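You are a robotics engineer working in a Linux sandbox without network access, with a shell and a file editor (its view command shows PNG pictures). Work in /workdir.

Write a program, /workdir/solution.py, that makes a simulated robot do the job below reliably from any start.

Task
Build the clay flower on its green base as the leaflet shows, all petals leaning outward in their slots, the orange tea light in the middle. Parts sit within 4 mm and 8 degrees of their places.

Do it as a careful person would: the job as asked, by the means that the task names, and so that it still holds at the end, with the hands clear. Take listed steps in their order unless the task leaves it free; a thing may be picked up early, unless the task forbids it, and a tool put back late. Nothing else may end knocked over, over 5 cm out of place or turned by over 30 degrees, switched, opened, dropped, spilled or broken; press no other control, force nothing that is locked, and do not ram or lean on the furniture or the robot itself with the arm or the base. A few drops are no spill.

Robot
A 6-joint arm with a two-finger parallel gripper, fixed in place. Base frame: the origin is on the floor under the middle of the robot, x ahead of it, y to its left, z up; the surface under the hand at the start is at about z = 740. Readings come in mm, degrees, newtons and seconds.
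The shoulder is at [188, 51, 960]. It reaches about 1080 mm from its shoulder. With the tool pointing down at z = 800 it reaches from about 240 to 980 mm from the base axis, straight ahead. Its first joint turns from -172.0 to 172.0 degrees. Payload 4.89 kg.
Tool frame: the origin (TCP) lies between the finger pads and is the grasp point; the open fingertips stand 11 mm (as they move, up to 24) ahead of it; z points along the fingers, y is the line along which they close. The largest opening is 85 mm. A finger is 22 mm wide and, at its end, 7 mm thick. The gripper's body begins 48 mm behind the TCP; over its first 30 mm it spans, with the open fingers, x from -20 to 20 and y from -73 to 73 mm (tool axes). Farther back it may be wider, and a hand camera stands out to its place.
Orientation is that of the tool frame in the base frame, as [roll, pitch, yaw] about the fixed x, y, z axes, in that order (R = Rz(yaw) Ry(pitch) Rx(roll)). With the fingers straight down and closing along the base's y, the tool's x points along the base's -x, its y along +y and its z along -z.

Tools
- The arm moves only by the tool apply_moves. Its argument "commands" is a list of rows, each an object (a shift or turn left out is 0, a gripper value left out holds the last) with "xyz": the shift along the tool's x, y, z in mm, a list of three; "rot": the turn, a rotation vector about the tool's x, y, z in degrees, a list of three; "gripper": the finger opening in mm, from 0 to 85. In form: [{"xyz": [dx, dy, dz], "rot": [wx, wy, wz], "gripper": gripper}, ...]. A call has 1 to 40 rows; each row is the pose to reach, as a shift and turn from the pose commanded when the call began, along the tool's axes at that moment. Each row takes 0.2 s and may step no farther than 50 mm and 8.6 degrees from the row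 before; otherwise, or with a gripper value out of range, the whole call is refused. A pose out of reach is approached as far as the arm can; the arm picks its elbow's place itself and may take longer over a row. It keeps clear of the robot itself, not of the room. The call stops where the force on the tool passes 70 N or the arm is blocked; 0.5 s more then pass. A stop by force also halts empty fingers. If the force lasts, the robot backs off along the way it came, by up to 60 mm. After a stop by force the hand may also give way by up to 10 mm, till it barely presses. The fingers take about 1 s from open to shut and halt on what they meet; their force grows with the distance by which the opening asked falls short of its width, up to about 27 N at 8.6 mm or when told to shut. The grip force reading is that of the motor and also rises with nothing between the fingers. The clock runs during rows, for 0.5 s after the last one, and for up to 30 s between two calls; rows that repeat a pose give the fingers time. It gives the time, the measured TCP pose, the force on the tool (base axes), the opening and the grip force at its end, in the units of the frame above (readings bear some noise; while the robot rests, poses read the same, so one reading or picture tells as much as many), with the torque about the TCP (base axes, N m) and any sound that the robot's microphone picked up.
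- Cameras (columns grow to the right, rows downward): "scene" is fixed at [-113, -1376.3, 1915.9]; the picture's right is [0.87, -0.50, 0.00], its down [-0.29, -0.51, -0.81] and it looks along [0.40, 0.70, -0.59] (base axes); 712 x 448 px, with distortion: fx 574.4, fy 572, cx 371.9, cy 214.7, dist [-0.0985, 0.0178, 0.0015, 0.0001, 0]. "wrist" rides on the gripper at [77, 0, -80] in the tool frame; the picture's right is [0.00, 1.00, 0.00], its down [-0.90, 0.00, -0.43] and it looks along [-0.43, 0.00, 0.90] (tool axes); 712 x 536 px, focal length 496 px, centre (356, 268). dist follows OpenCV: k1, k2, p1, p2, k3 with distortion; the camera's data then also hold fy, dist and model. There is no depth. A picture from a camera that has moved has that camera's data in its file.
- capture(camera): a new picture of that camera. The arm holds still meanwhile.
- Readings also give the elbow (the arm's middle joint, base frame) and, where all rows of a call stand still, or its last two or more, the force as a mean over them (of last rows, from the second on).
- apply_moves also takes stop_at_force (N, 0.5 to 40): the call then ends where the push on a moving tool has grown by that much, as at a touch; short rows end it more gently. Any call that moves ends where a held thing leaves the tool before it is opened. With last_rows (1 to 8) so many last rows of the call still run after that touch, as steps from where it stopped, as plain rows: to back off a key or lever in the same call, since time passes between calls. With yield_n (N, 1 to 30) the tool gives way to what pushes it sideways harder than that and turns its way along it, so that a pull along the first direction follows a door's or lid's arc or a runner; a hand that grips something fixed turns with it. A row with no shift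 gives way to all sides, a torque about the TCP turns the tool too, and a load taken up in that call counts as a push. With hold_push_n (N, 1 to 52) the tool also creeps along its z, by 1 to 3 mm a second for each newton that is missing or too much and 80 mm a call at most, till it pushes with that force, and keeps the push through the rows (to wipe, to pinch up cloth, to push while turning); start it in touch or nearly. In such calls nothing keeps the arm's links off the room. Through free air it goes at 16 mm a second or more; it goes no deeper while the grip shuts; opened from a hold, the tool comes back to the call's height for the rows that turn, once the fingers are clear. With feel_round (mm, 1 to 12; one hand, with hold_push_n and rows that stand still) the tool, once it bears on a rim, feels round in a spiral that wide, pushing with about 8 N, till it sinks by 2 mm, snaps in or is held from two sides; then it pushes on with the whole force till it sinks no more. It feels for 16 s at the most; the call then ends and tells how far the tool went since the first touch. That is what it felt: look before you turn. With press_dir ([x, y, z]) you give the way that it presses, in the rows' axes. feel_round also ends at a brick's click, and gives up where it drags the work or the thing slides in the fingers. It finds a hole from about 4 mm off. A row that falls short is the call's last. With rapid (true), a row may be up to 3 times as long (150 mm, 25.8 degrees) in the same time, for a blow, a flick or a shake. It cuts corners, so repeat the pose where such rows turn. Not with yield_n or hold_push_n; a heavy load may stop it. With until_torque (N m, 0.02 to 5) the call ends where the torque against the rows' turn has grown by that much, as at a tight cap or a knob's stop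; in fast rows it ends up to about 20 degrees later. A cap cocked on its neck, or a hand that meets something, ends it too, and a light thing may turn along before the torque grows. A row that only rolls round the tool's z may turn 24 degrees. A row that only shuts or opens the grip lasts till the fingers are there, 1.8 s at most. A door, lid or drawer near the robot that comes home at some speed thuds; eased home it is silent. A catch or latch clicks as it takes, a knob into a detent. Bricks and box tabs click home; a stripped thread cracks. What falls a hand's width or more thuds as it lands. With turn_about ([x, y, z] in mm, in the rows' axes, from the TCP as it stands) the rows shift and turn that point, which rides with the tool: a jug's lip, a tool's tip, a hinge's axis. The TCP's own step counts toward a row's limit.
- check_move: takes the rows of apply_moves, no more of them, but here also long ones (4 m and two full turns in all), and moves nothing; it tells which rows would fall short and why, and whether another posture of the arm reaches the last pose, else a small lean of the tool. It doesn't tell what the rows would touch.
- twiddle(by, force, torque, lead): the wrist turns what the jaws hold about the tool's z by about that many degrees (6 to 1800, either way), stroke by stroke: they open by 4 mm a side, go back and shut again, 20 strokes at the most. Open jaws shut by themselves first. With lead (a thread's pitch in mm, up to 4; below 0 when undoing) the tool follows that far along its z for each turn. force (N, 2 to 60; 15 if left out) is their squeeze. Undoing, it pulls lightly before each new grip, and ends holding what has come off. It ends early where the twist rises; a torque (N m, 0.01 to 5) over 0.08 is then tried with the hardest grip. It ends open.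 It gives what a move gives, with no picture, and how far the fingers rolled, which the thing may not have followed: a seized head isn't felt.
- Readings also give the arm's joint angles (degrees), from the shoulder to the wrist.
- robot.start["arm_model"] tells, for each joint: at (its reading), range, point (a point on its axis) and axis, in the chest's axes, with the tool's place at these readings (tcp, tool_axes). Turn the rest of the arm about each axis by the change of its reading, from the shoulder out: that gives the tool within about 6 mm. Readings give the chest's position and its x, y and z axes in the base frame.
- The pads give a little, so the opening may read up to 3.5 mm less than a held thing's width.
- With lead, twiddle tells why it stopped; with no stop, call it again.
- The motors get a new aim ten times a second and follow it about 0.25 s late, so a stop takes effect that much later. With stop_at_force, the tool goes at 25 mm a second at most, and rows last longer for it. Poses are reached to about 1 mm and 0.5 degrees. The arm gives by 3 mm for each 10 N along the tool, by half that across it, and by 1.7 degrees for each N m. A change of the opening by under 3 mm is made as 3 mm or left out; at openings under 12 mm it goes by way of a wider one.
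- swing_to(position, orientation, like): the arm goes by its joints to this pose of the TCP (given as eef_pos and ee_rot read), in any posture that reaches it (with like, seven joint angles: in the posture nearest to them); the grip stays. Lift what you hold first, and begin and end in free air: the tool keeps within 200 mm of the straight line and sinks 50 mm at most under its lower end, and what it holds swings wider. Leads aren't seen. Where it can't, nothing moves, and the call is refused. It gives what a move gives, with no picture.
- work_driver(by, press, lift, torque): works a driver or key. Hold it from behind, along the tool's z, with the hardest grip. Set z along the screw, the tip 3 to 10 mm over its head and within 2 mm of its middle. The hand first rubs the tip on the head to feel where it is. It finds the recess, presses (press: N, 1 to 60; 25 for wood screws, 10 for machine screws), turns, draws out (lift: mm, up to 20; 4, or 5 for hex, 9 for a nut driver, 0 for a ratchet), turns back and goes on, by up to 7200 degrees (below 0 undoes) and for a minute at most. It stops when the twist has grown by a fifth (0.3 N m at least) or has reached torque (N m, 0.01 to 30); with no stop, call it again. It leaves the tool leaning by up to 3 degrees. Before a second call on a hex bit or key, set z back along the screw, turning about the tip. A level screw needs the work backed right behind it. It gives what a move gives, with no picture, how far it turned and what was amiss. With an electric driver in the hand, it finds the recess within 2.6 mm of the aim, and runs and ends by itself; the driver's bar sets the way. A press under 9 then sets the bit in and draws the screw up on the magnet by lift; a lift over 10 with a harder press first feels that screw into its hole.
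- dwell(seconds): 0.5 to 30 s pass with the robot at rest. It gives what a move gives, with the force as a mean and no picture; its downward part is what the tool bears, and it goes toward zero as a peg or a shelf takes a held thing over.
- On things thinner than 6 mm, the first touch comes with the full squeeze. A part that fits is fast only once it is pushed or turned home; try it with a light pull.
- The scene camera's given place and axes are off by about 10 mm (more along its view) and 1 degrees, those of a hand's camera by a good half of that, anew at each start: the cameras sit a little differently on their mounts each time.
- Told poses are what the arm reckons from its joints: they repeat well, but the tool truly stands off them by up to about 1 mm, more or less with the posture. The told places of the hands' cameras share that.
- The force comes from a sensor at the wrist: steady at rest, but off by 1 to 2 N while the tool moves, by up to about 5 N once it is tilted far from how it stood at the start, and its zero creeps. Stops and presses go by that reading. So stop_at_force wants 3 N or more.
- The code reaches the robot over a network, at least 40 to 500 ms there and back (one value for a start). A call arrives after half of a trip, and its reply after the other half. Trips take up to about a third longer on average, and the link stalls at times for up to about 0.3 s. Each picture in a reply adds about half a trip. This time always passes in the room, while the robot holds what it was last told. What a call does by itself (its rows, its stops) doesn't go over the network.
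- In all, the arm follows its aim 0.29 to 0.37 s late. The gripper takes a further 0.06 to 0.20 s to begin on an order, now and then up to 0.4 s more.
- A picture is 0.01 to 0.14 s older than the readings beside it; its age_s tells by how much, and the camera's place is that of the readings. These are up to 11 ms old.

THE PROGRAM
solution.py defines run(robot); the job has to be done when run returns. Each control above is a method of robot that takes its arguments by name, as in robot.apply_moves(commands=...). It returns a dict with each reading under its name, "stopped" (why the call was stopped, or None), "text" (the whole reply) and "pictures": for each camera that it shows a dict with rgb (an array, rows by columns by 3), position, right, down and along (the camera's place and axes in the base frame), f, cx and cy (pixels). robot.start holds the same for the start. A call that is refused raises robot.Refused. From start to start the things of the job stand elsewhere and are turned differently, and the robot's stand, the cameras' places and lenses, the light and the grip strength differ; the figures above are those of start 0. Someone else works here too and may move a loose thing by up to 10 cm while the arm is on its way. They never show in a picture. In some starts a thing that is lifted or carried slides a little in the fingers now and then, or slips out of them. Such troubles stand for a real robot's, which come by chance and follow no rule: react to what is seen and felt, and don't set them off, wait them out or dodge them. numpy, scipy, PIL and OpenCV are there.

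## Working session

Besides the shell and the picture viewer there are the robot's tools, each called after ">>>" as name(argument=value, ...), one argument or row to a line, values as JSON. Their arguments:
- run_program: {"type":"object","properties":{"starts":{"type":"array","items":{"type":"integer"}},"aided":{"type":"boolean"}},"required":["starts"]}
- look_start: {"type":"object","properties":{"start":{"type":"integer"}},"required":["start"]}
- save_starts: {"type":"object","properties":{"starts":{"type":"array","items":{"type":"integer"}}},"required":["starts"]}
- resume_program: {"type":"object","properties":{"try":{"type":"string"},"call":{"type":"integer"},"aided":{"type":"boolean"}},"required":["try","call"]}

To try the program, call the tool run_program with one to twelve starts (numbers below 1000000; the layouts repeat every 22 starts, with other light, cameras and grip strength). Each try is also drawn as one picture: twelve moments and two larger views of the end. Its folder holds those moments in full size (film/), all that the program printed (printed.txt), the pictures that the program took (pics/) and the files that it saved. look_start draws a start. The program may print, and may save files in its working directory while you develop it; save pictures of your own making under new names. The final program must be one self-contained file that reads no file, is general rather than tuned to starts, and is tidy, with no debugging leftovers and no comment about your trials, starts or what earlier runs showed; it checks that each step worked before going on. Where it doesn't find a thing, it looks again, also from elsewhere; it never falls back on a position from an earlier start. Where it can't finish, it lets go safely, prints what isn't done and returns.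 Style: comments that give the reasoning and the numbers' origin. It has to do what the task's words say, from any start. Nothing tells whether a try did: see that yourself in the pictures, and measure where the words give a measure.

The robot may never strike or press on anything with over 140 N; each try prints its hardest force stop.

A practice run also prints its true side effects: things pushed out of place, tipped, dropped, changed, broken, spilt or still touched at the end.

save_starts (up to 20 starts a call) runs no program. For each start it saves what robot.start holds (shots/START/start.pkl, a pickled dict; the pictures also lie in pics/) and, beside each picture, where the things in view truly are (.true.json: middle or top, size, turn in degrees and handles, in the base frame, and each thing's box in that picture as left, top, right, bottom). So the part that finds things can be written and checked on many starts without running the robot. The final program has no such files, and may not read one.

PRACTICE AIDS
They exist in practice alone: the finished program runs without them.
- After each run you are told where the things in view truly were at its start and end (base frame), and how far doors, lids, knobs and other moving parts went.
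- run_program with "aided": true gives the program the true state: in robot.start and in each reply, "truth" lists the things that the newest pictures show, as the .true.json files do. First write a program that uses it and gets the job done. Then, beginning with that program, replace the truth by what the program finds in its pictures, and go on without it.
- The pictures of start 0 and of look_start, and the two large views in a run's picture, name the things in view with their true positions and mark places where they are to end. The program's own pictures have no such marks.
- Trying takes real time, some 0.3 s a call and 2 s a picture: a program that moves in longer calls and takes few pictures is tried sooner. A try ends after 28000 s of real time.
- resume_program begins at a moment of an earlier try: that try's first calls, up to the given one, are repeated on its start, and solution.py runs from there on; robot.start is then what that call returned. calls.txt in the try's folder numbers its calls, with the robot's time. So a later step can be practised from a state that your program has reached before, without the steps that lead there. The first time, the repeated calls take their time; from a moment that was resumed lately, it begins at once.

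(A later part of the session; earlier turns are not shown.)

```bash
cd /workdir; cat src/g_plan.py src/h_hand.py
```

```text
# ---------------------------------------------------------------- planning grips

# tool is the pose in which the fingers shut, and held the part's pose in the tool frame then.
Grip = collections.namedtuple("Grip", "cost pinch tool held width opening")
LEAST_BITE = 2.5  # mm by which the fingertips must pass the pinched points
GAP = 1.5  # mm kept under the fingertips; the arm is true to about 1 mm
RELEASE = 5  # mm by which the fingers open in the flower, where the next petal stands close
EASY, HARD = 2.2, 4.5  # costs of plans: on a bare table it is 1.5; over HARD the grip is scant
BLIND = 0.9  # the added cost of putting a petal in without seeing its tab


def lean(tool):
    return angle_between(tool[:3, 2], -UP)


def strain(tool):
    """A cost for a pose: the hand is best upright, with the camera on top and facing away."""
    facing = angle_between(-tool[:2, 0], heading(outward(tool[:3, 3]))[:2])
    return (lean(tool) / 65) ** 2 + (facing / 300) ** 2 + 0.4 * max(0, -tool[2, 0])


def blind(shape, held):
    """Whether a petal is held with its blade bent toward the camera, which hides its tab."""
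    return shape in (SMALL, LARGE) and held[0, 1] > 0


def breadth(points):
    """Twice the distance from the hand's middle of the farthest point that faces a pad."""
    return 2 * abs(points[(abs(points[:, 0]) < 12) & (points[:, 2] < 0), 1]).max(initial=0)


def grips(shape, frame, space, pinches):
    """All the ways to take a part as it lies that keep the hand clear of everything else."""
    points = place(frame, shape.skin[::2])
    for pinch, side, tilt in itertools.product(pinches, (1, -1), range(-60, 61, 5)):
        ends = place(frame, [pinch.one, pinch.other])
        width, across = np.linalg.norm(ends[1] - ends[0]), side * unit(ends[1] - ends[0])
        if abs(across[2]) > 0.8:
            continue
        down = unit(across * across[2] - UP)
        tool = pose(np.c_[np.cross(across, down), across, down], ends.mean(0)) @ turn("y", tilt)
        # The pads' lowest corners go under the pinched points, as deep as there is room.
        upward = unit(tool[2, :3] * (1, 0, 1))
        corner = np.array([-11 * np.clip(2.5 * upward[0], -1, 1), 0, fingertip(width)])
        tool = tool @ shift(*-(corner + pinch.bite * upward))
        shut_room = space.room(tool, width)
        if shut_room < 1 - pinch.bite:
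            continue
        for spare in 20, 10:
            opening = min(width + spare, WIDE)
            lack = max(0, GAP - min(shut_room, space.room(tool, opening))) / (upward @ tool[2, :3])
            bite, toll = pinch.bite - lack, pinch.toll + (lack / 5) ** 2
            if bite < LEAST_BITE:  # at need, the fingertips brush the table as they shut
                bite, lack, toll = bite + GAP, lack - GAP - 0.5, toll + 1.5
            if bite < 1:
                continue
            raised = tool @ shift(*upward * lack)
            # The open fingers must pass the part on their way down, and shut on the right spot.
            local = place(invert(raised @ shift(z=fingertip(width))), points)
            passed = np.vstack([local - tool[2, :3] * height for height in range(0, 60, 6)])
            if (breadth(local) < width + 5 and breadth(passed) < opening - 5
                    and space.reaches(raised)):
                cost = toll + strain(raised) + 4 / bite ** 2 + 4 / spare
                yield Grip(cost, pinch, raised, invert(raised) @ frame, width, opening)
                break


def ways_down(shape, grip):
    """Attitudes in which a part could be let go on the table, as (cost, attitude, height).

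    Where the hand can't lean far enough to lay it down at rest, it is left to tip the last bit.
    """
    tool = shape.rest @ invert(grip.held)
    axis = unit(np.cross(tool[:3, 2], -UP) + 1e-9)
    for short in np.arange(0, min(lean(tool), 85) + 1, 5):
        attitude = from_step(np.r_[0, 0, 0, axis * short]) @ shape.rest
        released = shape.on_table(attitude) @ invert(grip.held)
        lowest = min(place(released, hand_skin(round(opening)))[:, 2].min()
                     for opening in (grip.width, grip.opening))
        height = max(0, TABLE + GAP - lowest)
        if height < 8 and lean(released) < 63:  # any higher and it would be dropped
            yield (short / 35) ** 2 + height / 5, attitude, height


class Planner:
    """Plans how to handle one part among all the other things."""

    def __init__(self, world, part):
        self.world, self.part, self.shape = world, part, part.shape
        self.tight, self.roomy = (Space(world, margin, without=part) for margin in (2, 5))

    def grips(self, frame, pinches):
        """The grips that can be had, dearer where a finger comes close to another thing."""
        for grip in grips(self.shape, frame, self.tight, pinches):
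            cramped = self.roomy.room(grip.tool, grip.opening) < 0
            yield grip._replace(cost=grip.cost + 0.5 * cramped)

    def building(self, frame):
        """The best way from a pose straight into the flower, as (cost, grip, seat)."""
        best, seats = (np.inf, None, None), self.world.seats(self.shape)
        pinches = [pinch for pinch in self.shape.pinches if pinch.toll == 0]
        for grip in sorted(self.grips(frame, pinches), key=lambda grip: grip.cost):
            for seat in seats:
                tool = seat @ invert(grip.held)
                cost = grip.cost + strain(tool) + BLIND * blind(self.shape, grip.held)
                if cost < best[0] and self.tight.reaches(tool) and min(
                        self.tight.room(tool, grip.width + more) for more in (0, RELEASE)) > 0.5:
                    cost += 0.3 * (self.roomy.room(tool, grip.width) < 0)
                    best = min(best, (cost, grip, seat), key=lambda plan: plan[0])
        return best

    def free_spots(self):
        """Places of bare table well within reach, those near the part and the base first."""
        spots = block(range(-900, 900, 25), range(-900, 900, 25), (TABLE,))
        radius = np.linalg.norm((spots - SHOULDER)[:, :2], axis=1)
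        known = np.c_[spots[:, :2], np.ones(len(spots))] @ self.world.tabletop.T < -20
        spots = spots[known.all(1) & (radius > 380) & (radius < 800)]
        around = disc(*((reach, 0) for reach in range(0, 57, 8)))
        spots = [spot for spot in spots if self.roomy.clearance(spot + around) >= 0]
        ends = self.part.middle, self.world.base.middle
        return sorted(spots, key=lambda spot: np.linalg.norm(spot - ends, axis=1).sum())

    def release(self, grip, attitude, height, spots):
        """A tool pose that lets the part go where it is easy to take for building, or None."""
        best = EASY + BLIND, None
        for count, spot in enumerate(spots[:48:4]):
            turns = [turn("z", angle) for angle in range(0, 360, 30)]
            tools = [self.shape.on_table(yaw @ attitude, spot, height) @ invert(grip.held)
                     for yaw in turns]
            for tool, yaw in sorted(zip(tools, turns), key=lambda pair: strain(pair[0])):
                if self.roomy.reaches(tool) and min(
                        self.roomy.room(tool @ shift(z=-back), grip.opening) for back in (0, 30)) > 0:
                    cost = self.building(self.shape.on_table(yaw @ self.shape.rest, spot))[0]
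                    if cost < EASY:
                        return tool
                    best = min(best, (cost, tool), key=lambda plan: plan[0])
            if count > 0 and best[1] is not None:
                break
        return best[1]

    def moving(self, used):
        """A grip and a pose to let go in that leave the part lying better, or None.

        A pinch that has been used on this part before, and so didn't help, costs more.
        """
        options = [(grip.cost + used[id(grip.pinch)] + more, grip, attitude, height)
                   for grip in self.grips(self.part.frame, self.shape.pinches)
                   for more, attitude, height in ways_down(self.shape, grip)]
        spots = self.free_spots()
        for _, grip, attitude, height in sorted(options, key=lambda option: option[0])[:10]:
            tool = self.release(grip, attitude, height, spots)
            if tool is not None:
                return grip, tool
        return None

    def dragging(self, attempt):
        """Two poses between which shut fingertips drag the part to where it can be gripped.

        Dragged sideways, a petal just rocks. Each attempt takes the next best way.
        """
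        points = place(self.part.frame, self.shape.skin)
        centre = points.mean(0)
        over = points[np.linalg.norm((points - centre)[:, :2], axis=1) < 5]
        top = np.r_[centre[:2], over[:, 2].max()]
        ways = []
        for way in disc((30, 0), (60, 0))[::3]:
            if min(self.tight.clearance(points + way * share) for share in (0.4, 0.7, 1)) > -2:
                costs = [grip.cost for grip in self.grips(shift(*way) @ self.part.frame,
                                                          self.shape.pinches)]
                toll = np.linalg.norm(way) / 100 + 3 * abs(unit(way) @ self.part.frame[:3, 0])
                ways += [(min(costs) + toll, way)] if costs else []
        # A leaning hand touches with the lower edge of its fingertips.
        tools = [tool_pose(top, azimuth, tilt) @ shift(-11 * (tilt > 0), 0, -fingertip(0))
                 for azimuth in range(0, 360, 15) for tilt in range(0, 60, 10)]
        for _, way in sorted(ways, key=lambda pair: pair[0])[attempt - 1:]:
            for tool in sorted(tools, key=strain):
                if self.tight.reaches(tool) and min(
                        self.tight.room(shift(*way * share) @ tool, 0) for share in (0, 0.5, 1)) > 3:
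                    return tool, shift(*way) @ tool
        return None


# ---------------------------------------------------------------- moving the hand

def rows_along(start, path):
    """Rows that follow a finely drawn path, each as long as a row may be."""
    rows = [start]
    for here, ahead in zip(path, path[1:] + [None]):
        if ahead is None or len(line(rows[-1], ahead)) > 1:
            rows += line(rows[-1], here)
    return rows[1:]


class Bumped(Stuck):
    """The hand hasn't got to where it was sent."""


class Dropped(Stuck):
    """The part has slipped out of the fingers."""


class Hand:
    """The robot's controls in terms of poses."""

    def __init__(self, robot):
        self.robot, self.reply, self.eye = robot, robot.start, Eye()
        self.load = None  # the part in the fingers, with its pose in the tool frame
        self.asked = WIDE  # the opening that was last asked for

    @property
    def tool(self):
        rotation = Rotation.from_euler("xyz", self.reply["ee_rot"], degrees=True)
        return pose(rotation.as_matrix(), self.reply["eef_pos"])

    @property
    def opening(self):
        return self.reply["gripper_width"]

    @property
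    def joints(self):
        return np.delete(self.reply["joint angles"], 2)

    @property
    def force(self):
        return np.array(self.reply["force"])

    @property
    def empty(self):
        """Whether the fingers have got to where they were told, with nothing in their way."""
        return self.opening < self.asked + 2

    @property
    def carried(self):
        """The part in the fingers as it stands in the room, in a list of one or none."""
        return [Thing(self.load.shape, self.tool @ self.load.frame)] if self.load else []

    @property
    def bulk(self):
        """The opening and the points on the load with which the hand goes about."""
        if self.load:
            return self.opening, place(self.load.frame, self.load.shape.skin[::3])
        return WIDE, None

    def follow(self, poses, opening=None, **options):
        """Runs through poses and rests; tells whether nothing stopped the hand.

        The arm settles up to 2 mm off its aim. Rows are reckoned from where it has settled, so
        each call makes good what the last one missed.
        """
        poses, grip = [self.tool] + poses + poses[-1:], {}
        if opening is not None:
            self.asked = grip["gripper"] = float(np.clip(opening, 0, WIDE))
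        for first in range(0, len(poses) - 1, 40):
            steps = [to_step(invert(poses[first]) @ row) for row in poses[first + 1:first + 41]]
            rows = [{"xyz": step[:3].tolist(), "rot": step[3:].tolist(), **grip} for step in steps]
            self.reply = self.robot.apply_moves(commands=rows, **options)
            stopped = self.reply["stopped"] or ""
            if self.load and (self.empty or "left the tool" in stopped):
                self.load = None
                raise Dropped("a part has slipped out of the fingers")
            if stopped:
                return False
        return True

    def move(self, goal, step=10.0):
        return self.follow(line(self.tool, goal, step))

    def rise(self, height):
        return self.move(shift(z=height) @ self.tool)

    def feel(self, goal, force, step=3.0):
        """Goes slowly toward a pose; tells whether it touched something on the way.

        A stop takes effect 1.5 rows late, which adds 5 N for each mm of step.
        """
        return not self.follow(line(self.tool, goal, step), stop_at_force=force)

    def grip(self, opening):
        """Sets the fingers; the added rows cover the time that they take to begin."""
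        self.follow([self.tool] * 3, opening)

    def let_go(self, opening):
        """Opens the fingers; gives the part as it stood in them."""
        part, self.load = self.carried[0], None
        self.grip(opening)
        return part

    def travel(self, space, goal, opening=WIDE):
        """Goes to a pose over all that is in the way; an empty hand takes its opening meanwhile."""
        up, across, down = space.route(self.tool, self.joints, goal, self.bulk)
        # Each leg is a call of its own, so that the arm cuts no corner.
        for leg, grip in (up, None), (across, None if self.load else opening), (down, None):
            if max(apart(self.tool, leg[-1])) > 0.5 or grip not in (None, self.asked):
                unhindered = self.follow(rows_along(self.tool, leg), grip)
                if not unhindered or apart(self.tool, leg[-1])[0] > 20:
                    raise Bumped("the arm is held up on its way")

    def look(self):
        picture = self.robot.capture(camera="wrist")["pictures"]["wrist"]
        return View(picture, self.tool, self.opening, self.eye)
```

```bash
cd /workdir; cat src/i_scout.py src/j_job.py; cat dev/st.py dev/common.py dev/trace.py dev/note.py dev/main.py dev/u5.py
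```

```text
# ---------------------------------------------------------------- looking round

def base_in_scene(picture):
    """A rough place of the base: the fattest deep green patch that the scene camera shows."""
    red, blue, _ = colours(picture["rgb"])
    green = (red < np.median(red) - 0.42) & (blue < np.median(blue) - 0.15)  # it has 0.57, 0.37
    depth = cv2.distanceTransform(solid(green).view(np.uint8), cv2.DIST_L2, 5)
    camera = Pinhole(camera_pose(picture), picture["f"], (picture["cx"], picture["cy"]), green.shape)
    return camera.meet(cv2.minMaxLoc(depth)[3], TABLE + 20)


def polar(azimuth, radius, height=0.0):
    """A place over the table, seen from the arm's first joint."""
    return SHOULDER * (1, 1, 0) + radius * heading(azimuth) + (TABLE + height) * UP


class Scout:
    """Keeps the world up to date by looking."""

    def __init__(self, hand, world):
        self.hand, self.world = hand, world
        self.cells = []  # the middles of the patches of table that one picture covers

    def go(self, goal, opening=WIDE):
        self.hand.travel(Space.airy(self.world), goal, opening)

    def look_from(self, tools):
        space, views = Space(self.world, 10), []
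        tools = [tool for tool in tools if space.room(tool, *self.hand.bulk) > 20]
        while tools:  # the nearest first
            tools.sort(key=lambda tool: -abs(joints_for(tool) - self.hand.joints).max())
            with contextlib.suppress(Bumped):  # a picture from short of the pose is of use too
                self.go(tools.pop())
            views.append(self.hand.look().without(self.hand.carried))
        return views

    def look_round(self, target, distance, side):
        space = Space(self.world, 10)
        return self.look_from(space.viewpoints(target, distance, side, self.hand.bulk))

    def look_at(self, target, distance, side=0):
        """Takes two pictures of a place, and enters what they show."""
        views = self.look_round(target, distance, side)
        self.world.update(views, (BOARD,) + PARTS)
        return views

    def find_base(self):
        """Looks where the scene camera shows the base, and else to both sides of the hand."""
        seen = base_in_scene(self.hand.robot.start["pictures"]["scene"])
        spots = [seen] if 350 < np.linalg.norm((seen - SHOULDER)[:2]) < 900 else []
        spots += [polar(outward(self.hand.tool[:3, 3]) + swing, 620) for swing in (0, -40, 40)]
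        for spot in spots:
            for view in self.look_from([view_pose(spot, 480, outward(spot), 15)]):
                self.hand.eye.tints = [view.tint()]
                for patch in self.world.patches(BASE, [view], []):
                    score, frame = locate(BASE, [view], patch)
                    if score > POSSIBLE:
                        self.world.things.append(Thing(BASE, frame))
                        return
        raise Stuck("the green base can't be found")

    def calibrate(self):
        """Fits the error of the camera's mount to views of the base from far, near and askew."""
        for _ in range(3):
            middle, azimuth = self.world.base.middle, outward(self.world.base.middle)
            aside = 110 * heading(azimuth + 90)
            views = self.look_from([
                view_pose(middle + offset, distance, azimuth + swing, slant)
                for offset, distance, swing, slant in [
                    (0, 450, 0, 10), (aside, 330, 0, 10), (-aside, 330, 0, 10),
                    (0, 220, 90, 15), (0, 220, -90, 15), (0, 240, 0, 45)]])
            frame = refine(BASE, self.world.base.frame, views, ON_TABLE, WIDELY, calibrate=True)
            frame = max((frame @ turn("z", angle) for angle in range(0, 72, 6)),
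                        key=lambda turned: match(BASE, turned, views))
            frame = refine(BASE, frame, views, ON_TABLE, ROUGH, calibrate=True)
            frame = turned_to_slots(BASE, frame, views)
            self.world.base.frame = refine(BASE, frame, views, ON_TABLE, FINE * 2, calibrate=True)
            if min(match(BASE, self.world.base.frame, [view]) for view in views) > 0.55:
                return
            self.hand.eye.error = np.eye(4)  # the base was moved between the pictures
            self.world.things.remove(self.world.base)
            self.find_base()
        raise Stuck("the pictures of the base don't agree")

    def survey(self):
        """Finds the base, the leaflet, the parts and whatever else stands among them."""
        self.find_base()
        azimuth, swings = outward(self.world.base.middle), (-32, 0, 32)
        # All these poses are over the height of the leaflet, the tallest thing.
        above = self.look_from([view_pose(polar(azimuth + swing, radius), 520, azimuth + swing, slant)
                                for swing in swings for radius, slant in ((460, 8), (820, 25))])
        ahead = self.look_from([view_pose(polar(azimuth + swing, 960, 120), 590, azimuth + swing, 48)
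                                for swing in swings])
        self.hand.eye.tints = [view.tint() for view in above]
        self.world.find_leaflet(ahead + above, self.world.base.middle)
        self.calibrate()
        for view in above + ahead:
            view.aim()
        self.world.find_leaflet(ahead + above, self.world.base.middle)
        self.world.update(above, (BOARD,) + PARTS)
        self.world.find_clutter(above, ahead)
        self.world.mark_out()
        self.cells = [polar(azimuth + swing, radius) for swing in swings for radius in (460, 820)]
        # The work may reach farther to one side of the base than those pictures do.
        for swing, radius in itertools.product((-64, 64, -96, 96), (460, 820)):
            cell = polar(azimuth + swing, radius)
            if any(np.linalg.norm(thing.middle - cell) < 330 for thing in self.world.things
                   if thing.score > SURE and thing.shape is not LEAFLET):
                self.cells.append(cell)
                self.world.find_clutter(self.look_at(cell, 500), above + ahead)
                self.world.mark_out()

    def search(self, shape, near, side):
        """Looks for a missing part, first near a place; tells whether one has turned up."""
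        known = len(self.world.sure(shape))
        for cell in [near] + sorted(self.cells, key=lambda cell: np.linalg.norm(cell - near)):
            self.look_at(cell, 420, side)
            if len(self.world.sure(shape)) > known:
                return True
        return False

    def measure(self, part, side):
        """Looks closely at a part; gives the part that lies there now, or None."""
        world, shape, spot = self.world, part.shape, part.middle
        views = self.look_at(spot, 230, side)
        if part in world.things and not part.shown_by(views, 0.9):
            world.things.remove(part)  # out of reach, so not a part of this job
        part = max((part for part in world.loose(shape) if np.linalg.norm(part.middle - spot) < 25),
                   key=lambda part: part.score, default=None)
        if part and part.score < 0.78 and flatness(shape, part.frame) < LEVEL:
            # A tipped part is free to lie in many more ways, so it takes more views.
            views = part.shown_by(views + self.look_round(spot, 230, side + 120))
            if views:
                part.score, part.frame = max(settle(shape, part.frame, views),
                                             locate(shape, views, part.middle), key=lambda fit: fit[0])
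        return part

    def inspect(self):
        """Measures the flower anew; a part that no views show in its place is loose again."""
        world = self.world
        # The ring is hidden under the other parts, and can't leave its peg without them.
        doubted = [part for part in world.flower if part.shape is not RING] or world.flower
        found = None
        for distance, side in (280, 0), (420, 60), (280, -60):
            views = self.look_round(world.base.middle + 20 * UP, distance, side)
            if world.fit_flower(views):
                found = views
                NOTE("parts", *["%s %.2f/%.1f/%.0f" % (part.shape.name[:2], world.evidence(part.shape, part.frame, views), *world.debug) for part in doubted])
                doubted = [part for part in doubted
                           if world.evidence(part.shape, part.frame, views) < IN_PLACE]
                if not doubted:
                    return views
                NOTE("ALERT doubt", len(doubted))
        if found is None:
            raise Stuck("the flower can't be found")
        for part in doubted:
            part.seat, part.score = None, POSSIBLE
        return found


# ---------------------------------------------------------------- the job

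HOME = 4  # mm over its seat within which a part is in; the shallowest socket is 6.5 mm deep
# A part slides in over its chamfers from about 1.3 mm off. Where it doesn't, it is tried round
# about, first along the seat's y, since that is what the camera tells least well.
ROUND_ABOUT = [[(0, 0), (0, 2), (0, -2)], [(0, 0), (1.7, 0), (-1.7, 0)], [(0, 0), (0, 4), (0, -4)]]


class Builder:
    def __init__(self, robot):
        self.hand, self.world = Hand(robot), World()
        self.scout = Scout(self.hand, self.world)
        self.used = collections.Counter()  # how often each pinch has served for the next part
        self.last_seen = None  # where a part was last
        self.last_grip = None

    def build(self):
        """Each go brings in a part, moves one, or learns where one is; few parts take three."""
        self.scout.survey()
        self.last_seen = self.world.base.middle
        goes, setbacks = collections.Counter(), collections.Counter()
        while self.world.lacking():
            shape, stage = self.world.lacking()[0], len(self.world.flower)
            goes[stage] += 1
            if goes[stage] == 1:
                self.used.clear()
            elif goes[stage] > 20:
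                raise Stuck(f"a {shape.name} won't go into its place")
            try:
                if self.hand.load:  # the last go has failed
                    self.put_back()
                    self.scout.inspect()
                self.handle(self.choose(shape, side=(-60, 0, 60)[goes[stage] % 3]))
            except Dropped:
                NOTE("dropped", self.hand.tool[:3, 3])
                self.recover(shape)
            except Bumped:
                NOTE("bumped", self.hand.tool[:3, 3])
                self.hand.rise(HOVER)
            except Stuck as trouble:
                NOTE("ALERT stuck", trouble)
                setbacks[stage] += 1
                if setbacks[stage] == 3:
                    raise

    def give_up(self, trouble):
        """Tells what is missing, and leaves the hand empty and clear of the table."""
        print(f"Not done: {trouble}.")
        for shape in self.world.lacking():
            print(f"Not built in: {shape.count - len(self.world.built(shape))} x {shape.name}")
        with contextlib.suppress(Stuck, self.hand.robot.Refused):
            if self.hand.load:
                self.put_back()
        with contextlib.suppress(Stuck, self.hand.robot.Refused):
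            if self.hand.load:  # with no way back, it goes onto whatever is under it
                self.hand.feel(shift(z=TABLE - self.hand.tool[2, 3]) @ self.hand.tool, 4)
                self.hand.let_go(self.last_grip.opening)
            self.hand.rise(max(0, TABLE + 200 - self.hand.tool[2, 3]))

    def recover(self, shape):
        """Looks for a part that has slipped out; over the flower it may have fallen into place."""
        world = self.world
        self.last_seen = self.hand.tool[:3, 3] * (1, 1, 0) + TABLE * UP
        self.hand.rise(HOVER)
        if np.linalg.norm(self.last_seen - world.base.middle) < 160:
            views = self.scout.inspect()
            for seat in world.seats(shape):
                if world.evidence(shape, seated(shape, seat), views) > 0.72:
                    world.build_in(shape, seat)
                    return
        self.scout.search(shape, self.last_seen, 0)

    def handle(self, part):
        """Takes a part into the flower, or else to where it is easier to take."""
        planner = Planner(self.world, part)
        cost, grip, seat = planner.building(part.frame)
        if cost > HARD or self.used[id(grip.pinch)] >= 3:
            seat, plan = None, planner.moving(self.used)
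            if plan is None:
                self.used["drag"] += 1
                return self.drag(part, planner.dragging(self.used["drag"]))
            grip, release = plan
        self.used[id(grip.pinch)] += 1
        if not self.take(part, grip):
            return
        if seat is None:
            self.set_down(release, tolerance=12)
        elif self.build_in(seat):
            self.scout.inspect()

    def ease(self, part):
        """A cost for taking a part next; easy ones go first, which makes room for the rest."""
        planner = Planner(self.world, part)
        cost = planner.building(part.frame)[0]
        if cost > HARD:
            cost = HARD + min((grip.cost for grip in planner.grips(part.frame, part.shape.pinches)),
                              default=np.inf)
        # The flower grows to 105 mm in radius, and would hem in what lies on or beside it.
        distance = np.linalg.norm((part.middle - self.world.base.middle)[:2])
        return cost - 2 * HARD * (distance < 175) - 2 * HARD * (distance < 100)

    def choose(self, shape, side):
        """A loose part whose pose has just been measured from close by."""
        world, scout = self.world, self.scout
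        for searches in range(4):
            for _ in range(2 * shape.count):
                if world.sure(shape):
                    part = min(world.sure(shape), key=self.ease)
                    self.last_seen = part.middle
                    part = scout.measure(part, side)
                    if part and part.score > SURE:
                        return part
            if not scout.search(shape, self.last_seen, side + 60 * searches):
                # In shade or half hidden, a part matches poorly, but better than a chance patch.
                doubtful = sorted(world.loose(shape), key=lambda part: -part.score)[:5]
                best = max(filter(None, (scout.measure(part, side) for part in doubtful)),
                           key=lambda part: part.score, default=None)
                if best in world.things and best.score > 0.55 - 0.05 * searches:
                    return best
        raise Stuck(f"a {shape.name} can't be found")

    def approach(self, part, tool, opening):
        """Brings the hand over a pose; tells whether the part still lies there."""
        self.scout.go(shift(z=HOVER) @ tool, opening)
        views = [self.hand.look()]
        frame = refine(part.shape, part.frame, views, SHIFTED, EDGES[1:])
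        NOTE("before", to_step(invert(part.frame) @ frame)[:3], "%.2f" % match(part.shape, frame, views, False))
        return match(part.shape, frame, views, False) > 0.4  # 0.2 by chance
< truncated lines 291-306 >
...ER)

    def take(self, part, grip):
        """Picks a part up; tells whether it is in the hand."""
        hand, shape = self.hand, part.shape
        if not self.approach(part, grip.tool, grip.opening):
            return False
        if hand.feel(grip.tool, 5):
            if hand.tool[2, 3] > grip.tool[2, 3] + 3:
                hand.rise(HOVER)
                return False
            hand.rise(GAP)
        hand.grip(grip.width - 12)  # from 8.6 mm short of the width, the squeeze is full
        if hand.empty or abs(hand.opening - grip.width) > 6:
            hand.grip(grip.opening)
            hand.rise(HOVER)
            return False
        held = invert(hand.tool) @ part.frame  # but the fingers have centred it between them
        held[1, 3] -= place(held, [grip.pinch.one, grip.pinch.other])[:, 1].mean()
        hand.load, self.last_grip = Thing(shape, held), grip
        self.world.things.remove(part)
        hand.rise(HOVER)
        return True

    def set_down(self, release, tolerance):
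        """Lets the part go at a pose, unless it meets something too high over it."""
        hand = self.hand
        self.scout.go(shift(z=HOVER) @ release)
        hand.feel(shift(z=-0.5) @ release, 4)
        if hand.tool[2, 3] < release[2, 3] + tolerance:
            self.world.things.append(hand.let_go(self.last_grip.opening))
            hand.move(hand.tool @ shift(z=-30))

    def put_back(self):
        self.set_down(self.last_grip.tool, tolerance=np.inf)

    def build_in(self, seat):
        """Carries the part over its seat, aims by a last picture, and tells whether it went in."""
        hand, world, shape = self.hand, self.world, self.hand.load.shape
        seat = invert(world.base.frame) @ seat
        for attempt, offsets in enumerate(ROUND_ABOUT):
            if attempt > 0:
                self.scout.inspect()
            # Aiming halfway between a slot of the ring and its right place turns the ring back.
            aim = between(np.eye(4), world.play, 0.5 * (shape is SMALL)) @ seat
            self.scout.go(shift(z=HOVER) @ world.base.frame @ aim @ invert(hand.load.frame))
            view = hand.look()
            score, held = fit_in_hand(shape, hand.load.frame, view)
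            NOTE("held", shape, held, hand.load.frame, hand, view, score)
            if score < 0.4:
                break
            hand.load.frame = held
            whole, views = world.joined(world.flower), [view.without(hand.carried)]
            base = refine(whole, world.base.frame, views, SHIFTED, EDGES[1:])
            score = match(whole, base, views, False)
            NOTE("there", "%.2f" % score, to_step(invert(world.base.frame) @ base)[[0, 1, 5]], "blind" * int(blind(shape, held)))
            if score < 0.4 and attempt == 0:
                continue  # the flower seems to have been moved
            # The arm errs by up to 1 mm, and so does the camera with it.
            target = (base if score > 0.6 and not blind(shape, held) else world.base.frame) @ aim
            goal = target @ invert(held)
            if Space(world, 1).room(goal, hand.opening + RELEASE) < -2.5:
                break  # it has slid so far that the hand would meet the flower
            if self.insert(goal, target, offsets):
                hand.let_go(max(self.last_grip.width, hand.opening) + RELEASE)
                world.build_in(shape, world.base.frame @ seat)
                hand.rise(HOVER + 10)
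                return True
        return False

    def insert(self, goal, target, offsets):
        """Lowers the part by feel; tells whether it went all the way down."""
        hand, free = self.hand, self.hand.force
        if hand.feel(shift(z=20) @ goal, 5):
            hand.rise(HOVER)
            return False
        for x, y in offsets:
            aim = shift(*target[:3, :3] @ (x, y, 0)) @ goal
            hand.move(shift(z=hand.tool[2, 3] - aim[2, 3]) @ aim)
            for _ in range(3):
                hand.feel(shift(z=-6) @ aim, 7, step=1.2)
                height, sideways = hand.tool[2, 3] - goal[2, 3], (hand.force - free) * (1, 1, 0)
                NOTE("insert", (x, y), place(invert(target), place(hand.tool, hand.load.frame[:3, 3])), target[:3, :3].T @ (hand.force - free))
                if height < 1 or np.linalg.norm(sideways) < 1.5:
                    break
                # It rubs on one side. The arm gives by 0.15 mm/N, and the fingers as much again.
                aim = shift(*0.3 * sideways) @ aim
                hand.move(shift(z=height) @ aim)
            if height < HOME:
                return True
            hand.move(shift(z=18) @ aim)
        hand.rise(HOVER)
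        return False


def run(robot):
    builder = Builder(robot)
    try:
        builder.build()
    except (Stuck, robot.Refused) as trouble:
        builder.give_up(trouble)
exec(open('/workdir/dev/common.py').read())
NAME={s.name:s for s in PARTS+(BASE,BOARD,LEAFLET)}
def NOTE(*a): pass
def state(run,n,kind=None):
    S=pickle.load(open(f'/workdir/runs/{run}/states.pkl','rb')); k=max((k for k in S if k[1]<=n and kind in (None,k[0])),key=lambda k:k[1]); D=S[k]
    w=World(); w.clutter,w.tabletop,w.fence=D['clutter'],D['tabletop'],D['fence']
    for nm,f,seat,sc in D['things']:
        t=Thing(NAME[nm],f,sc); t.seat=seat; w.things.append(t)
    eye=Eye(); eye.error,eye.tints=D['err'],D['tints']
    return w,eye,D
def nearest(w,p,shape=None): return min((t for t in w.things if shape in (None,t.shape)),key=lambda t:np.linalg.norm(t.middle[:2]-p[:2]))
def crop(im,v,p,r=70,size=210):
    u=v.project(np.array(p,float)); r=r*v.scale(np.array(p,float))
    M=np.array([[size/2/r,0,size/2-u[0]*size/2/r],[0,size/2/r,size/2-u[1]*size/2/r]])
    return cv2.warpAffine(np.ascontiguousarray(im),M,(size,size))
import glob,pickle,time,sys,os
_src=''.join(open(f).read() for f in sorted(glob.glob('/workdir/src/*.py')))
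open('/workdir/tmp/all.py','w').write(_src)
exec(compile(_src,'/workdir/tmp/all.py','exec'))
np.set_printoptions(suppress=True,linewidth=170,precision=2)
KIND={'clay flower base':BASE,'clay petal ring':RING,'clay candle seat':SEAT,'orange tea light':LIGHT,'small clay petal':SMALL,'large clay petal':LARGE,'flower leaflet':LEAFLET,'small petal drying board':BOARD,'large petal drying board':BOARD}
def true_pose(t):
    s=KIND[t['name']]; R=turn('z',t['yaw']+(36 if s is RING else 0))@turn('x',-t['tilt'])
    if s is LEAFLET: return s.on_table(turn('z',t['yaw'])@s.rest,np.array(t['centre'])-29*heading(t['yaw']+90))
    return shift(*(np.array(t['centre'])-place(R,s.middle)))@R
def draw(view,things,scale=1):
    im=view.rgb[:,:,::-1].copy()
    for s,f in things:
        p,n=visible_edges(s,f,view,True)
        for u in view.project(p): im[int(round(u[1])),int(round(u[0]))]=(255,255,0) if s is not SMALL else (255,0,0)
    return im
def sheet(ims,name='tmp/a.png',cols=3,scale=1):
    ims=list(ims)
    while len(ims)%cols: ims.append(ims[0]*0)
    im=np.vstack([np.hstack(ims[i:i+cols]) for i in range(0,len(ims),cols)])
    cv2.imwrite(name,cv2.resize(im,None,fx=scale,fy=scale,interpolation=cv2.INTER_AREA))
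PAL={BASE:(0,160,0),RING:(120,255,160),SEAT:(0,255,255),LIGHT:(0,100,255),BOARD:(30,80,140),LARGE:(255,0,255),LEAFLET:(255,120,0),SMALL:(255,255,255)}
def classes(v):
    im=np.zeros_like(v.rgb); im[v.mask('table')]=70
    for s,c in PAL.items(): im[v.mask(s)]=c
    im[~v.clear]=im[~v.clear]//3+np.uint8([0,0,60])
    return im
def load007(s):
    L=pickle.load(open(f'/workdir/runs/007_start{s}/log.pkl','rb')); eye=Eye()
    V=[(l['tag'],View(l['pic'],l['tool'],l['grip'],eye)) for l in L[1:]]
    sv=[v for t,v in V if t=='survey']; eye.tints=[v.tint() for v in sv]
    truth=list(L[0]['start']['truth'])
    for l in L[1:]:
        for t in l['truth']:
            if t['name'] in KIND and not any(u['name']==t['name'] and np.linalg.norm(np.subtract(u['centre'],t['centre']))<8 for u in truth): truth.append(t)
    return eye,V,sv,truth,L

def topmap(w,truth=()):
    im=np.zeros((1000,1000,3),np.uint8); P=lambda p:(np.clip((500-p[...,1]/2.4).astype(int),0,999),np.clip((870-p[...,0]/1.6).astype(int),0,999))
    P=lambda p:(np.clip((750-p[...,0]/2).astype(int),0,999),np.clip((550-p[...,1]/2).astype(int),0,999))
    for c in w.clutter:
        for dx in (0,2):
            for dy in (0,2): im[P(c+(dx,dy,0))]=np.clip((c[:,2:]-740)*1.5+30,0,255)*[.3,.3,1]
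    for t in w.things: im[P(place(t.frame,t.shape.skin))]=np.array(PAL[t.shape])*(1 if t.score>SURE else .4)
    cv2.circle(im,(550,720),40,(99,99,99),1)
    return im[50:900]

def dbg(*a): print(*a)
class Diverged(Exception): pass
class Replay:
    """Feeds a recorded run back; stops where the program asks for something else."""
    Refused=ValueError
    def __init__(s,run,strict=True,until=10**9):
        s.start,s.log=pickle.load(open(f'/workdir/runs/{run}/log.pkl','rb')); s.n=0; s.truth=s.start.get('truth') or []; s.strict=strict; s.until=until
    def _do(s,name,kw):
        if s.n>=min(len(s.log),s.until) or s.log[s.n][0]!=name: raise Diverged(s.n)
        _,k,r=s.log[s.n]
        if s.strict and name=='apply_moves' and np.abs(np.subtract(k['commands'][-1]['xyz'],kw['commands'][-1]['xyz'])).max()>8: raise Diverged(s.n)
        s.n+=1
        r=dict(r); r['pictures']={c:dict(v,rgb=cv2.imdecode(v['rgb'],1)) for c,v in r['pictures'].items()}
        if r.get('truth'): s.truth=r['truth']
        return r
    def apply_moves(s,**kw): return s._do('apply_moves',kw)
    def capture(s,**kw): return s._do('capture',kw)
def run_views(run,eye=None):
    """All the pictures of a run as views, with call number and truth."""
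    start,log=pickle.load(open(f'/workdir/runs/{run}/log.pkl','rb')); eye=eye or Eye(); V=[]; last=start
    for n,(name,kw,r) in enumerate(log,1):
        if name=='capture':
            p=dict(r['pictures']['wrist']); p['rgb']=cv2.imdecode(p['rgb'],1)
            v=View(p,pose(Rotation.from_euler('xyz',last['ee_rot'],degrees=True).as_matrix(),last['eef_pos']),last['gripper_width'],eye); v.n=n; v.truth=r.get('truth'); V.append(v)
        else: last=r
    return start,log,V


# ======== development only: records every reply, so that a run can be replayed offline
import pickle, time, traceback
np.set_printoptions(suppress=True, linewidth=170, precision=2)
_DBG = open('dbg.txt', 'w')
def dbg(*a): print(*a, file=_DBG, flush=True)
class Recorder:
    def __init__(s, robot):
        s.robot, s.start, s.log, s.Refused = robot, robot.start, [], robot.Refused
        s.truth = robot.start.get('truth') or []
    def _do(s, name, kw):
        r = getattr(s.robot, name)(**kw)
        keep = dict(r); keep['pictures'] = {k: dict(v, rgb=cv2.imencode('.png', v['rgb'])[1]) for k, v in r['pictures'].items()}
        s.log.append((name, kw, keep))
        if r.get('truth'): s.truth = r['truth']
        t = r['text']
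        if r.get('stopped') and 'as much as was asked' not in r['stopped'] or 'sound' in t.lower() or 'heard' in t or 'out of reach' in t:
            dbg('   #%d' % len(s.log), 'F', r.get('force'), r.get('stopped'), '|', ' '.join(l for l in t.split('\n') if 'sound' in l or 'out of reach' in l)[:200])
        return r
    def apply_moves(s, **kw): return s._do('apply_moves', kw)
    def capture(s, **kw): return s._do('capture', kw)
    def dwell(s, **kw): return s._do('dwell', kw)
    def save(s): pickle.dump((s.start, s.log), open('log.pkl', 'wb'))


def NOTE(kind, *a):
    if kind == 'held':
        shape, new, old, hand, view, score = a
        c = shape.middle; T = hand.tool
        dbg('   held fit: d', place(new, c) - place(old, c), 'rot', to_step(new @ invert(old))[3:], 'edge %.2f>%.2f score %.2f' % (
            match(shape, T @ old, [view], False), match(shape, T @ new, [view], False), score), 'w', hand.opening)
    else: dbg('  ', kind, *a)
def _wrap(cls, name, say):
    f = getattr(cls, name)
    def g(self, *a, **k):
        r = f(self, *a, **k)
        rec = self.hand.robot
        dbg('#%d t%.0f' % (getattr(rec, 'n', None) or len(rec.log), self.hand.reply['t']), name, say(self, r, *a, **k)); return r
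    setattr(cls, name, g)
def _tilt(f): return '%.0f' % angle_between(f[:3, 2], UP)
_wrap(Builder, 'choose', lambda s, r, *a, **k: (r.shape.name, r.middle.round().tolist(), 'tilt', _tilt(r.frame), 'score %.2f' % r.score))
_wrap(Builder, 'take', lambda s, r, part, g, *a: '%s toll %.1f cost %.2f lean %.0f cam %.1f width %.1f/%.1f open %.0f' % (r, g.pinch.toll, g.cost, lean(g.tool), g.tool[2, 0], g.width, s.hand.opening, g.opening))
_wrap(Builder, 'build_in', lambda s, r, *a: 'HOLDING' if s.hand.load else len(s.world.flower))
_wrap(Builder, 'set_down', lambda s, r, rel, **k: ('HOLDING' if s.hand.load else s.world.things[-1].middle.round().tolist(), k))
_wrap(Scout, 'search', lambda s, r, shape, near, *a: (shape.name, near))
_wrap(Scout, 'inspect', lambda s, r: '')
_wrap(Scout, 'survey', lambda s, r: ([len([t for t in s.world.every(k) if t.score > SURE]) for k in (BASE,) + PARTS + (BOARD, LEAFLET)], 'calib', to_step(s.hand.eye.error).round(1).tolist(),
      'unsure', [(t.shape.name, t.middle[:2].round().tolist(), round(float(t.score), 2)) for t in s.world.things if t.score <= SURE]))
_wrap(Builder, 'drag', lambda s, r, *a: '')
STATES = {}
def _state(b):
    w = b.world
    return dict(things=[(t.shape.name, t.frame.copy(), None if t.seat is None else t.seat.copy(), t.score) for t in w.things], clutter=list(w.clutter), tabletop=w.tabletop, fence=w.fence,
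                tool=b.hand.tool, joints=b.hand.joints, err=b.hand.eye.error, tints=b.hand.eye.tints, cells=b.scout.cells, asked=b.hand.asked)
def _snap(cls, name):
    f = getattr(cls, name)
    def g(self, *a, **k):
        rec = self.hand.robot; STATES[(name, getattr(rec, 'n', None) or len(rec.log))] = _state(self); return f(self, *a, **k)
    setattr(cls, name, g)
_snap(Builder, 'choose'); _snap(Builder, 'handle')
_run = run
def run(robot):
    rec = Recorder(robot)
    try: _run(rec)
    except Exception: print(traceback.format_exc()[-600:]); dbg(traceback.format_exc())
    rec.save(); pickle.dump(STATES, open('states.pkl', 'wb'))
exec(open('/workdir/dev/st.py').read())
for run,n in [('021_start7',270),('021_start13',414)]:
    w,eye,D=state(run,n,'handle'); 
    part=nearest(w,[603,421]) if '7' in run[-1] else nearest(w,[365,929])
    pl=Planner(w,part); t=time.time(); b=pl.building(part.frame); print(run,part.shape.name,part.middle,'build',b[0])
    G=sorted(pl.grips(part.frame,part.shape.pinches),key=lambda g:g.cost)
    for g in G[:6]: print('  pinch',[p is g.pinch for p in part.shape.pinches].index(True),'cost %.2f w %.1f/%.0f lean %.0f'%(g.cost,g.width,g.opening,lean(g.tool)),'room %.1f'%pl.tight.room(g.tool,g.width),joints_for(g.tool),joints_for(shift(z=50)@g.tool))
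    m=pl.moving(collections.Counter()); print(m and (m[0].cost,m[1][:3,3]),'%.1fs'%(time.time()-t))
    t=time.time(); d=pl.dragging(1); print(d and (d[1][:3,3]-d[0][:3,3],lean(d[0])),'%.1fs'%(time.time()-t))
```

```bash
cd /workdir; sed -n '/def approach/,/def take/p' src/j_job.py; cat dev/rep.py dev/mkresume.py dev/pics.py; ls runs/023_start10; tail -40 runs/023_start10/dbg.txt
```

```text
    def approach(self, part, tool, opening):
        """Brings the hand over a pose; tells whether the part still lies there."""
        self.scout.go(shift(z=HOVER) @ tool, opening)
        views = [self.hand.look()]
        frame = refine(part.shape, part.frame, views, SHIFTED, EDGES[1:])
        NOTE("before", to_step(invert(part.frame) @ frame)[:3], "%.2f" % match(part.shape, frame, views, False))
        return match(part.shape, frame, views, False) > 0.4  # 0.2 by chance

    def drag(self, part, plan):
        """Draws a part out of a corner under the shut fingertips."""
        if plan is None:
            raise Stuck(f"there is no way to grip a {part.shape.name}")
        hand, (start, end) = self.hand, plan
        if not self.approach(part, start, 0):
            return
        if not hand.feel(shift(z=5) @ start, 4) and hand.feel(shift(z=-6) @ start, 3, step=1):
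            way = end[:3, 3] - start[:3, 3]
            NOTE("ALERT drag", way, hand.tool[:3, 3] - start[:3, 3], lean(start))
            hand.follow(line(hand.tool, shift(*way) @ hand.tool, 3), hold_push_n=4,
                        press_dir=(-hand.tool[2, :3]).tolist())
            NOTE("ALERT dragged", hand.tool[:3, 3] - start[:3, 3], hand.force)
            part.frame = shift(*way) @ part.frame
        hand.rise(HOVER)

    def take(self, part, grip):
"""compact report of runs: rep.py 018_start3 ..."""
import sys,re,pickle,glob,numpy as np
np.set_printoptions(suppress=True,linewidth=170,precision=1)
runs=[r for a in sys.argv[1:] for r in sorted(glob.glob(f'/workdir/runs/{a}*'))]
for run in runs:
    L=open(run+'/dbg.txt').read().split('\n'); print('==',run.split('/')[-1], L[0][:75] if L else '')
    tag=''; out=[]
    for l in L:
        nums=lambda s:[float(x) for x in re.findall(r'-?\d+\.?\d*',s)]
        if l.startswith('#'):
            if 'choose' in l: tag=l.split()[0]+' '+l.split("'")[1]
            if 'take False' in l or 'HOLDING' in l or 'inf}' in l or ' search' in l: out.append(l[:110])
            if 'choose' in l and float(l.split('score ')[1][:4])<0.68: out.append(l[:110])
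        elif l.startswith('   held'):
            n=nums(l)
            if np.linalg.norm(n[:3])>2.5 or np.linalg.norm(n[3:6])>4 or n[8]<0.7: out.append(tag+l[2:120])
        elif l.startswith('   before'):
            n=nums(l)
            if n[-1]<0.6 or np.linalg.norm(n[:3])>1.5: out.append(tag+l[2:])
        elif l.startswith('   there'):
            if nums(l)[0]<0.45: out.append(tag+l[2:])
        elif l.startswith('   base'):
            n=nums(l)
            if n[3]<0.62 or np.abs(n[:3]).max()>1: out.append(tag+l[2:])
        elif l.startswith('   parts'):
            n=np.array(nums(l)).reshape(-1,3)
            if n[:,0].min()<0.7 or n[:,1].max()>2.5 or n[:,2].max()>5: out.append(tag+' parts worst %.2f %.1f %.0f'%(n[:,0].min(),n[:,1].max(),n[:,2].max()))
        elif l.startswith('   insert'):
            n=nums(l)
            if n[4]>2.8 or n[0] or n[1]: out.append(tag+l[2:])
        elif l.startswith(('   dropped','   bumped','   #','   ALERT')) or not l.startswith(' ') and l: out.append(tag+' '+l[:150])
    print('\n'.join('  '+o for o in out))
    print('  moves',sum('set_down' in l for l in L),'blind',sum(l.endswith('blind') for l in L),'printed:',open(run+'/printed.txt').read()[:200])
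    import moved
    try: print('  moved',moved.moved(run))
    except Exception as e: print(e)
"""mkresume.py RUN CALL : a dev build that goes on from a stored state"""
import sys,pickle,os,base64,zlib,numpy as np
run,n=sys.argv[1],int(sys.argv[2])
p=f'/workdir/runs/{run}/states.pkl'
if os.path.exists(p):
    S=pickle.load(open(p,'rb')); k=max((k for k in S if k[1]<=n),key=lambda k:k[1]); print('state',k); D=S[k]
else: D=pickle.load(open(f'/workdir/tmp/w_{run}.pkl','rb'))
os.system('sh /workdir/dev/mk.sh')
open('/workdir/solution.py','a').write("""
import base64, zlib
_D = pickle.loads(zlib.decompress(base64.b64decode(%r)))
def _survey(self):
    w, D = self.world, _D; NAME = {s.name: s for s in PARTS + (BASE, BOARD, LEAFLET)}
    w.clutter, w.tabletop, w.fence = D['clutter'], D['tabletop'], D['fence']
    for n, f, seat, sc in D['things']:
        t = Thing(NAME[n], f, sc); t.seat = seat; w.things.append(t)
    self.hand.eye.error, self.hand.eye.tints = D['err'], D['tints']; self.hand.asked = D.get('asked', 85)
    self.cells = D.get('cells') or [polar(outward(w.base.middle) + s, r) for s in (-32, 0, 32) for r in (460, 820)]
Scout.survey = _survey
""" % base64.b64encode(zlib.compress(pickle.dumps(D))))
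"""pics.py RUN n1 n2 ... : sheet of the pictures nearest after these call numbers"""
exec(open('/workdir/dev/common.py').read())
_,log,V=run_views(sys.argv[1]); ims=[]
for n in map(int,sys.argv[2:]):
    v=min([v for v in V if v.n>=n] or V[-1:],key=lambda v:v.n); im=v.rgb[:,:,::-1].copy(); cv2.putText(im,str(v.n),(5,25),0,.8,(255,255,255),2); ims.append(im)
sheet(ims,cols=2 if len(ims)<5 else 3,scale=.9 if len(ims)<5 else .62)
calls.txt
dbg.txt
film
film.png
log.pkl
pics
printed.txt
solution.py
states.pkl
   parts ca 0.77/1.2/0 te 0.90/0.5/0 sm 0.91/0.5/0 sm 0.89/0.6/0
#290 t620 inspect 
#297 t634 choose ('small petal', [798.0, -15.0, 744.0], 'tilt', '72', 'score 0.80')
   before [0.06 0.14 0.44] 0.87
#303 t654 take True toll 0.0 cost 0.73 lean 20 cam -0.3 width 36.1/35.7 open 56
   held fit: d [-0.46 -0.23 -0.04] rot [-0.11 -0.63 -0.52] edge 0.79>0.83 score 0.83 w 35.7
   there 0.00 [ 0.29 -0.03  0.  ] blind
   base [-0.16 -0.   -0.  ] 0.89
   ring [ 0.35 -0.23 -0.41] 0.84
   parts ca 0.77/1.1/0 te 0.92/0.4/0 sm 0.92/0.3/0 sm 0.93/0.5/0
#314 t675 inspect 
   held fit: d [-0.71 -0.18  0.7 ] rot [ 0.15 -0.73  0.03] edge 0.84>0.86 score 0.86 w 35.7
   there 0.00 [0.19 0.01 0.  ] blind
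   insert (0, 0) [-0.29 -0.23 -0.49] [ 0.36 -0.06  1.1 ]
#322 t695 build_in 6
   base [ 0.06 -0.04  0.  ] 0.85
   ring [-0.05 -0.42 -0.15] 0.83
   parts ca 0.76/1.2/0 te 0.90/0.5/0 sm 0.92/0.5/0 sm 0.93/0.7/0 sm 0.86/0.7/0
#328 t703 inspect 
#335 t716 choose ('small petal', [764.0, 253.0, 744.0], 'tilt', '72', 'score 0.80')
   before [0.02 0.05 0.16] 0.91
#342 t733 take True toll 0.5 cost 2.38 lean 25 cam 0.4 width 16.0/16.0 open 36
#348 t753 set_down ([525.0, 349.0, 744.0], {'tolerance': 12})
#356 t772 choose ('small petal', [525.0, 349.0, 744.0], 'tilt', '72', 'score 0.85')
   before [0.5  0.12 0.36] 0.85
#362 t790 take True toll 0.0 cost 1.02 lean 45 cam 0.7 width 36.1/36.0 open 56
   held fit: d [-0.2   0.04  0.01] rot [ 0.2   0.51 -0.11] edge 0.91>0.92 score 0.92 w 36.0
   there 0.72 [ 0.65  0.31 -0.  ] 
   insert (0, 0) [-0.18 -0.43  0.62] [-0.4   0.44  0.3 ]
#371 t812 build_in 7
   base [-0.03 -0.02  0.02] 0.84
   ring [-0.1  -0.53 -0.3 ] 0.87
   parts ca 0.75/0.9/0 te 0.91/0.3/0 sm 0.92/0.5/0 sm 0.91/0.5/0 sm 0.86/0.8/1 sm 0.83/0.8/0
#377 t822 inspect 
#385 t838 choose ('small petal', [619.0, 387.0, 744.0], 'tilt', '72', 'score 0.83')
   ALERT stuck there is no way to grip a small petal
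#393 t852 choose ('small petal', [619.0, 387.0, 744.0], 'tilt', '72', 'score 0.86')
   ALERT stuck there is no way to grip a small petal
#401 t870 choose ('small petal', [619.0, 387.0, 744.0], 'tilt', '72', 'score 0.83')
   ALERT stuck there is no way to grip a small petal
```

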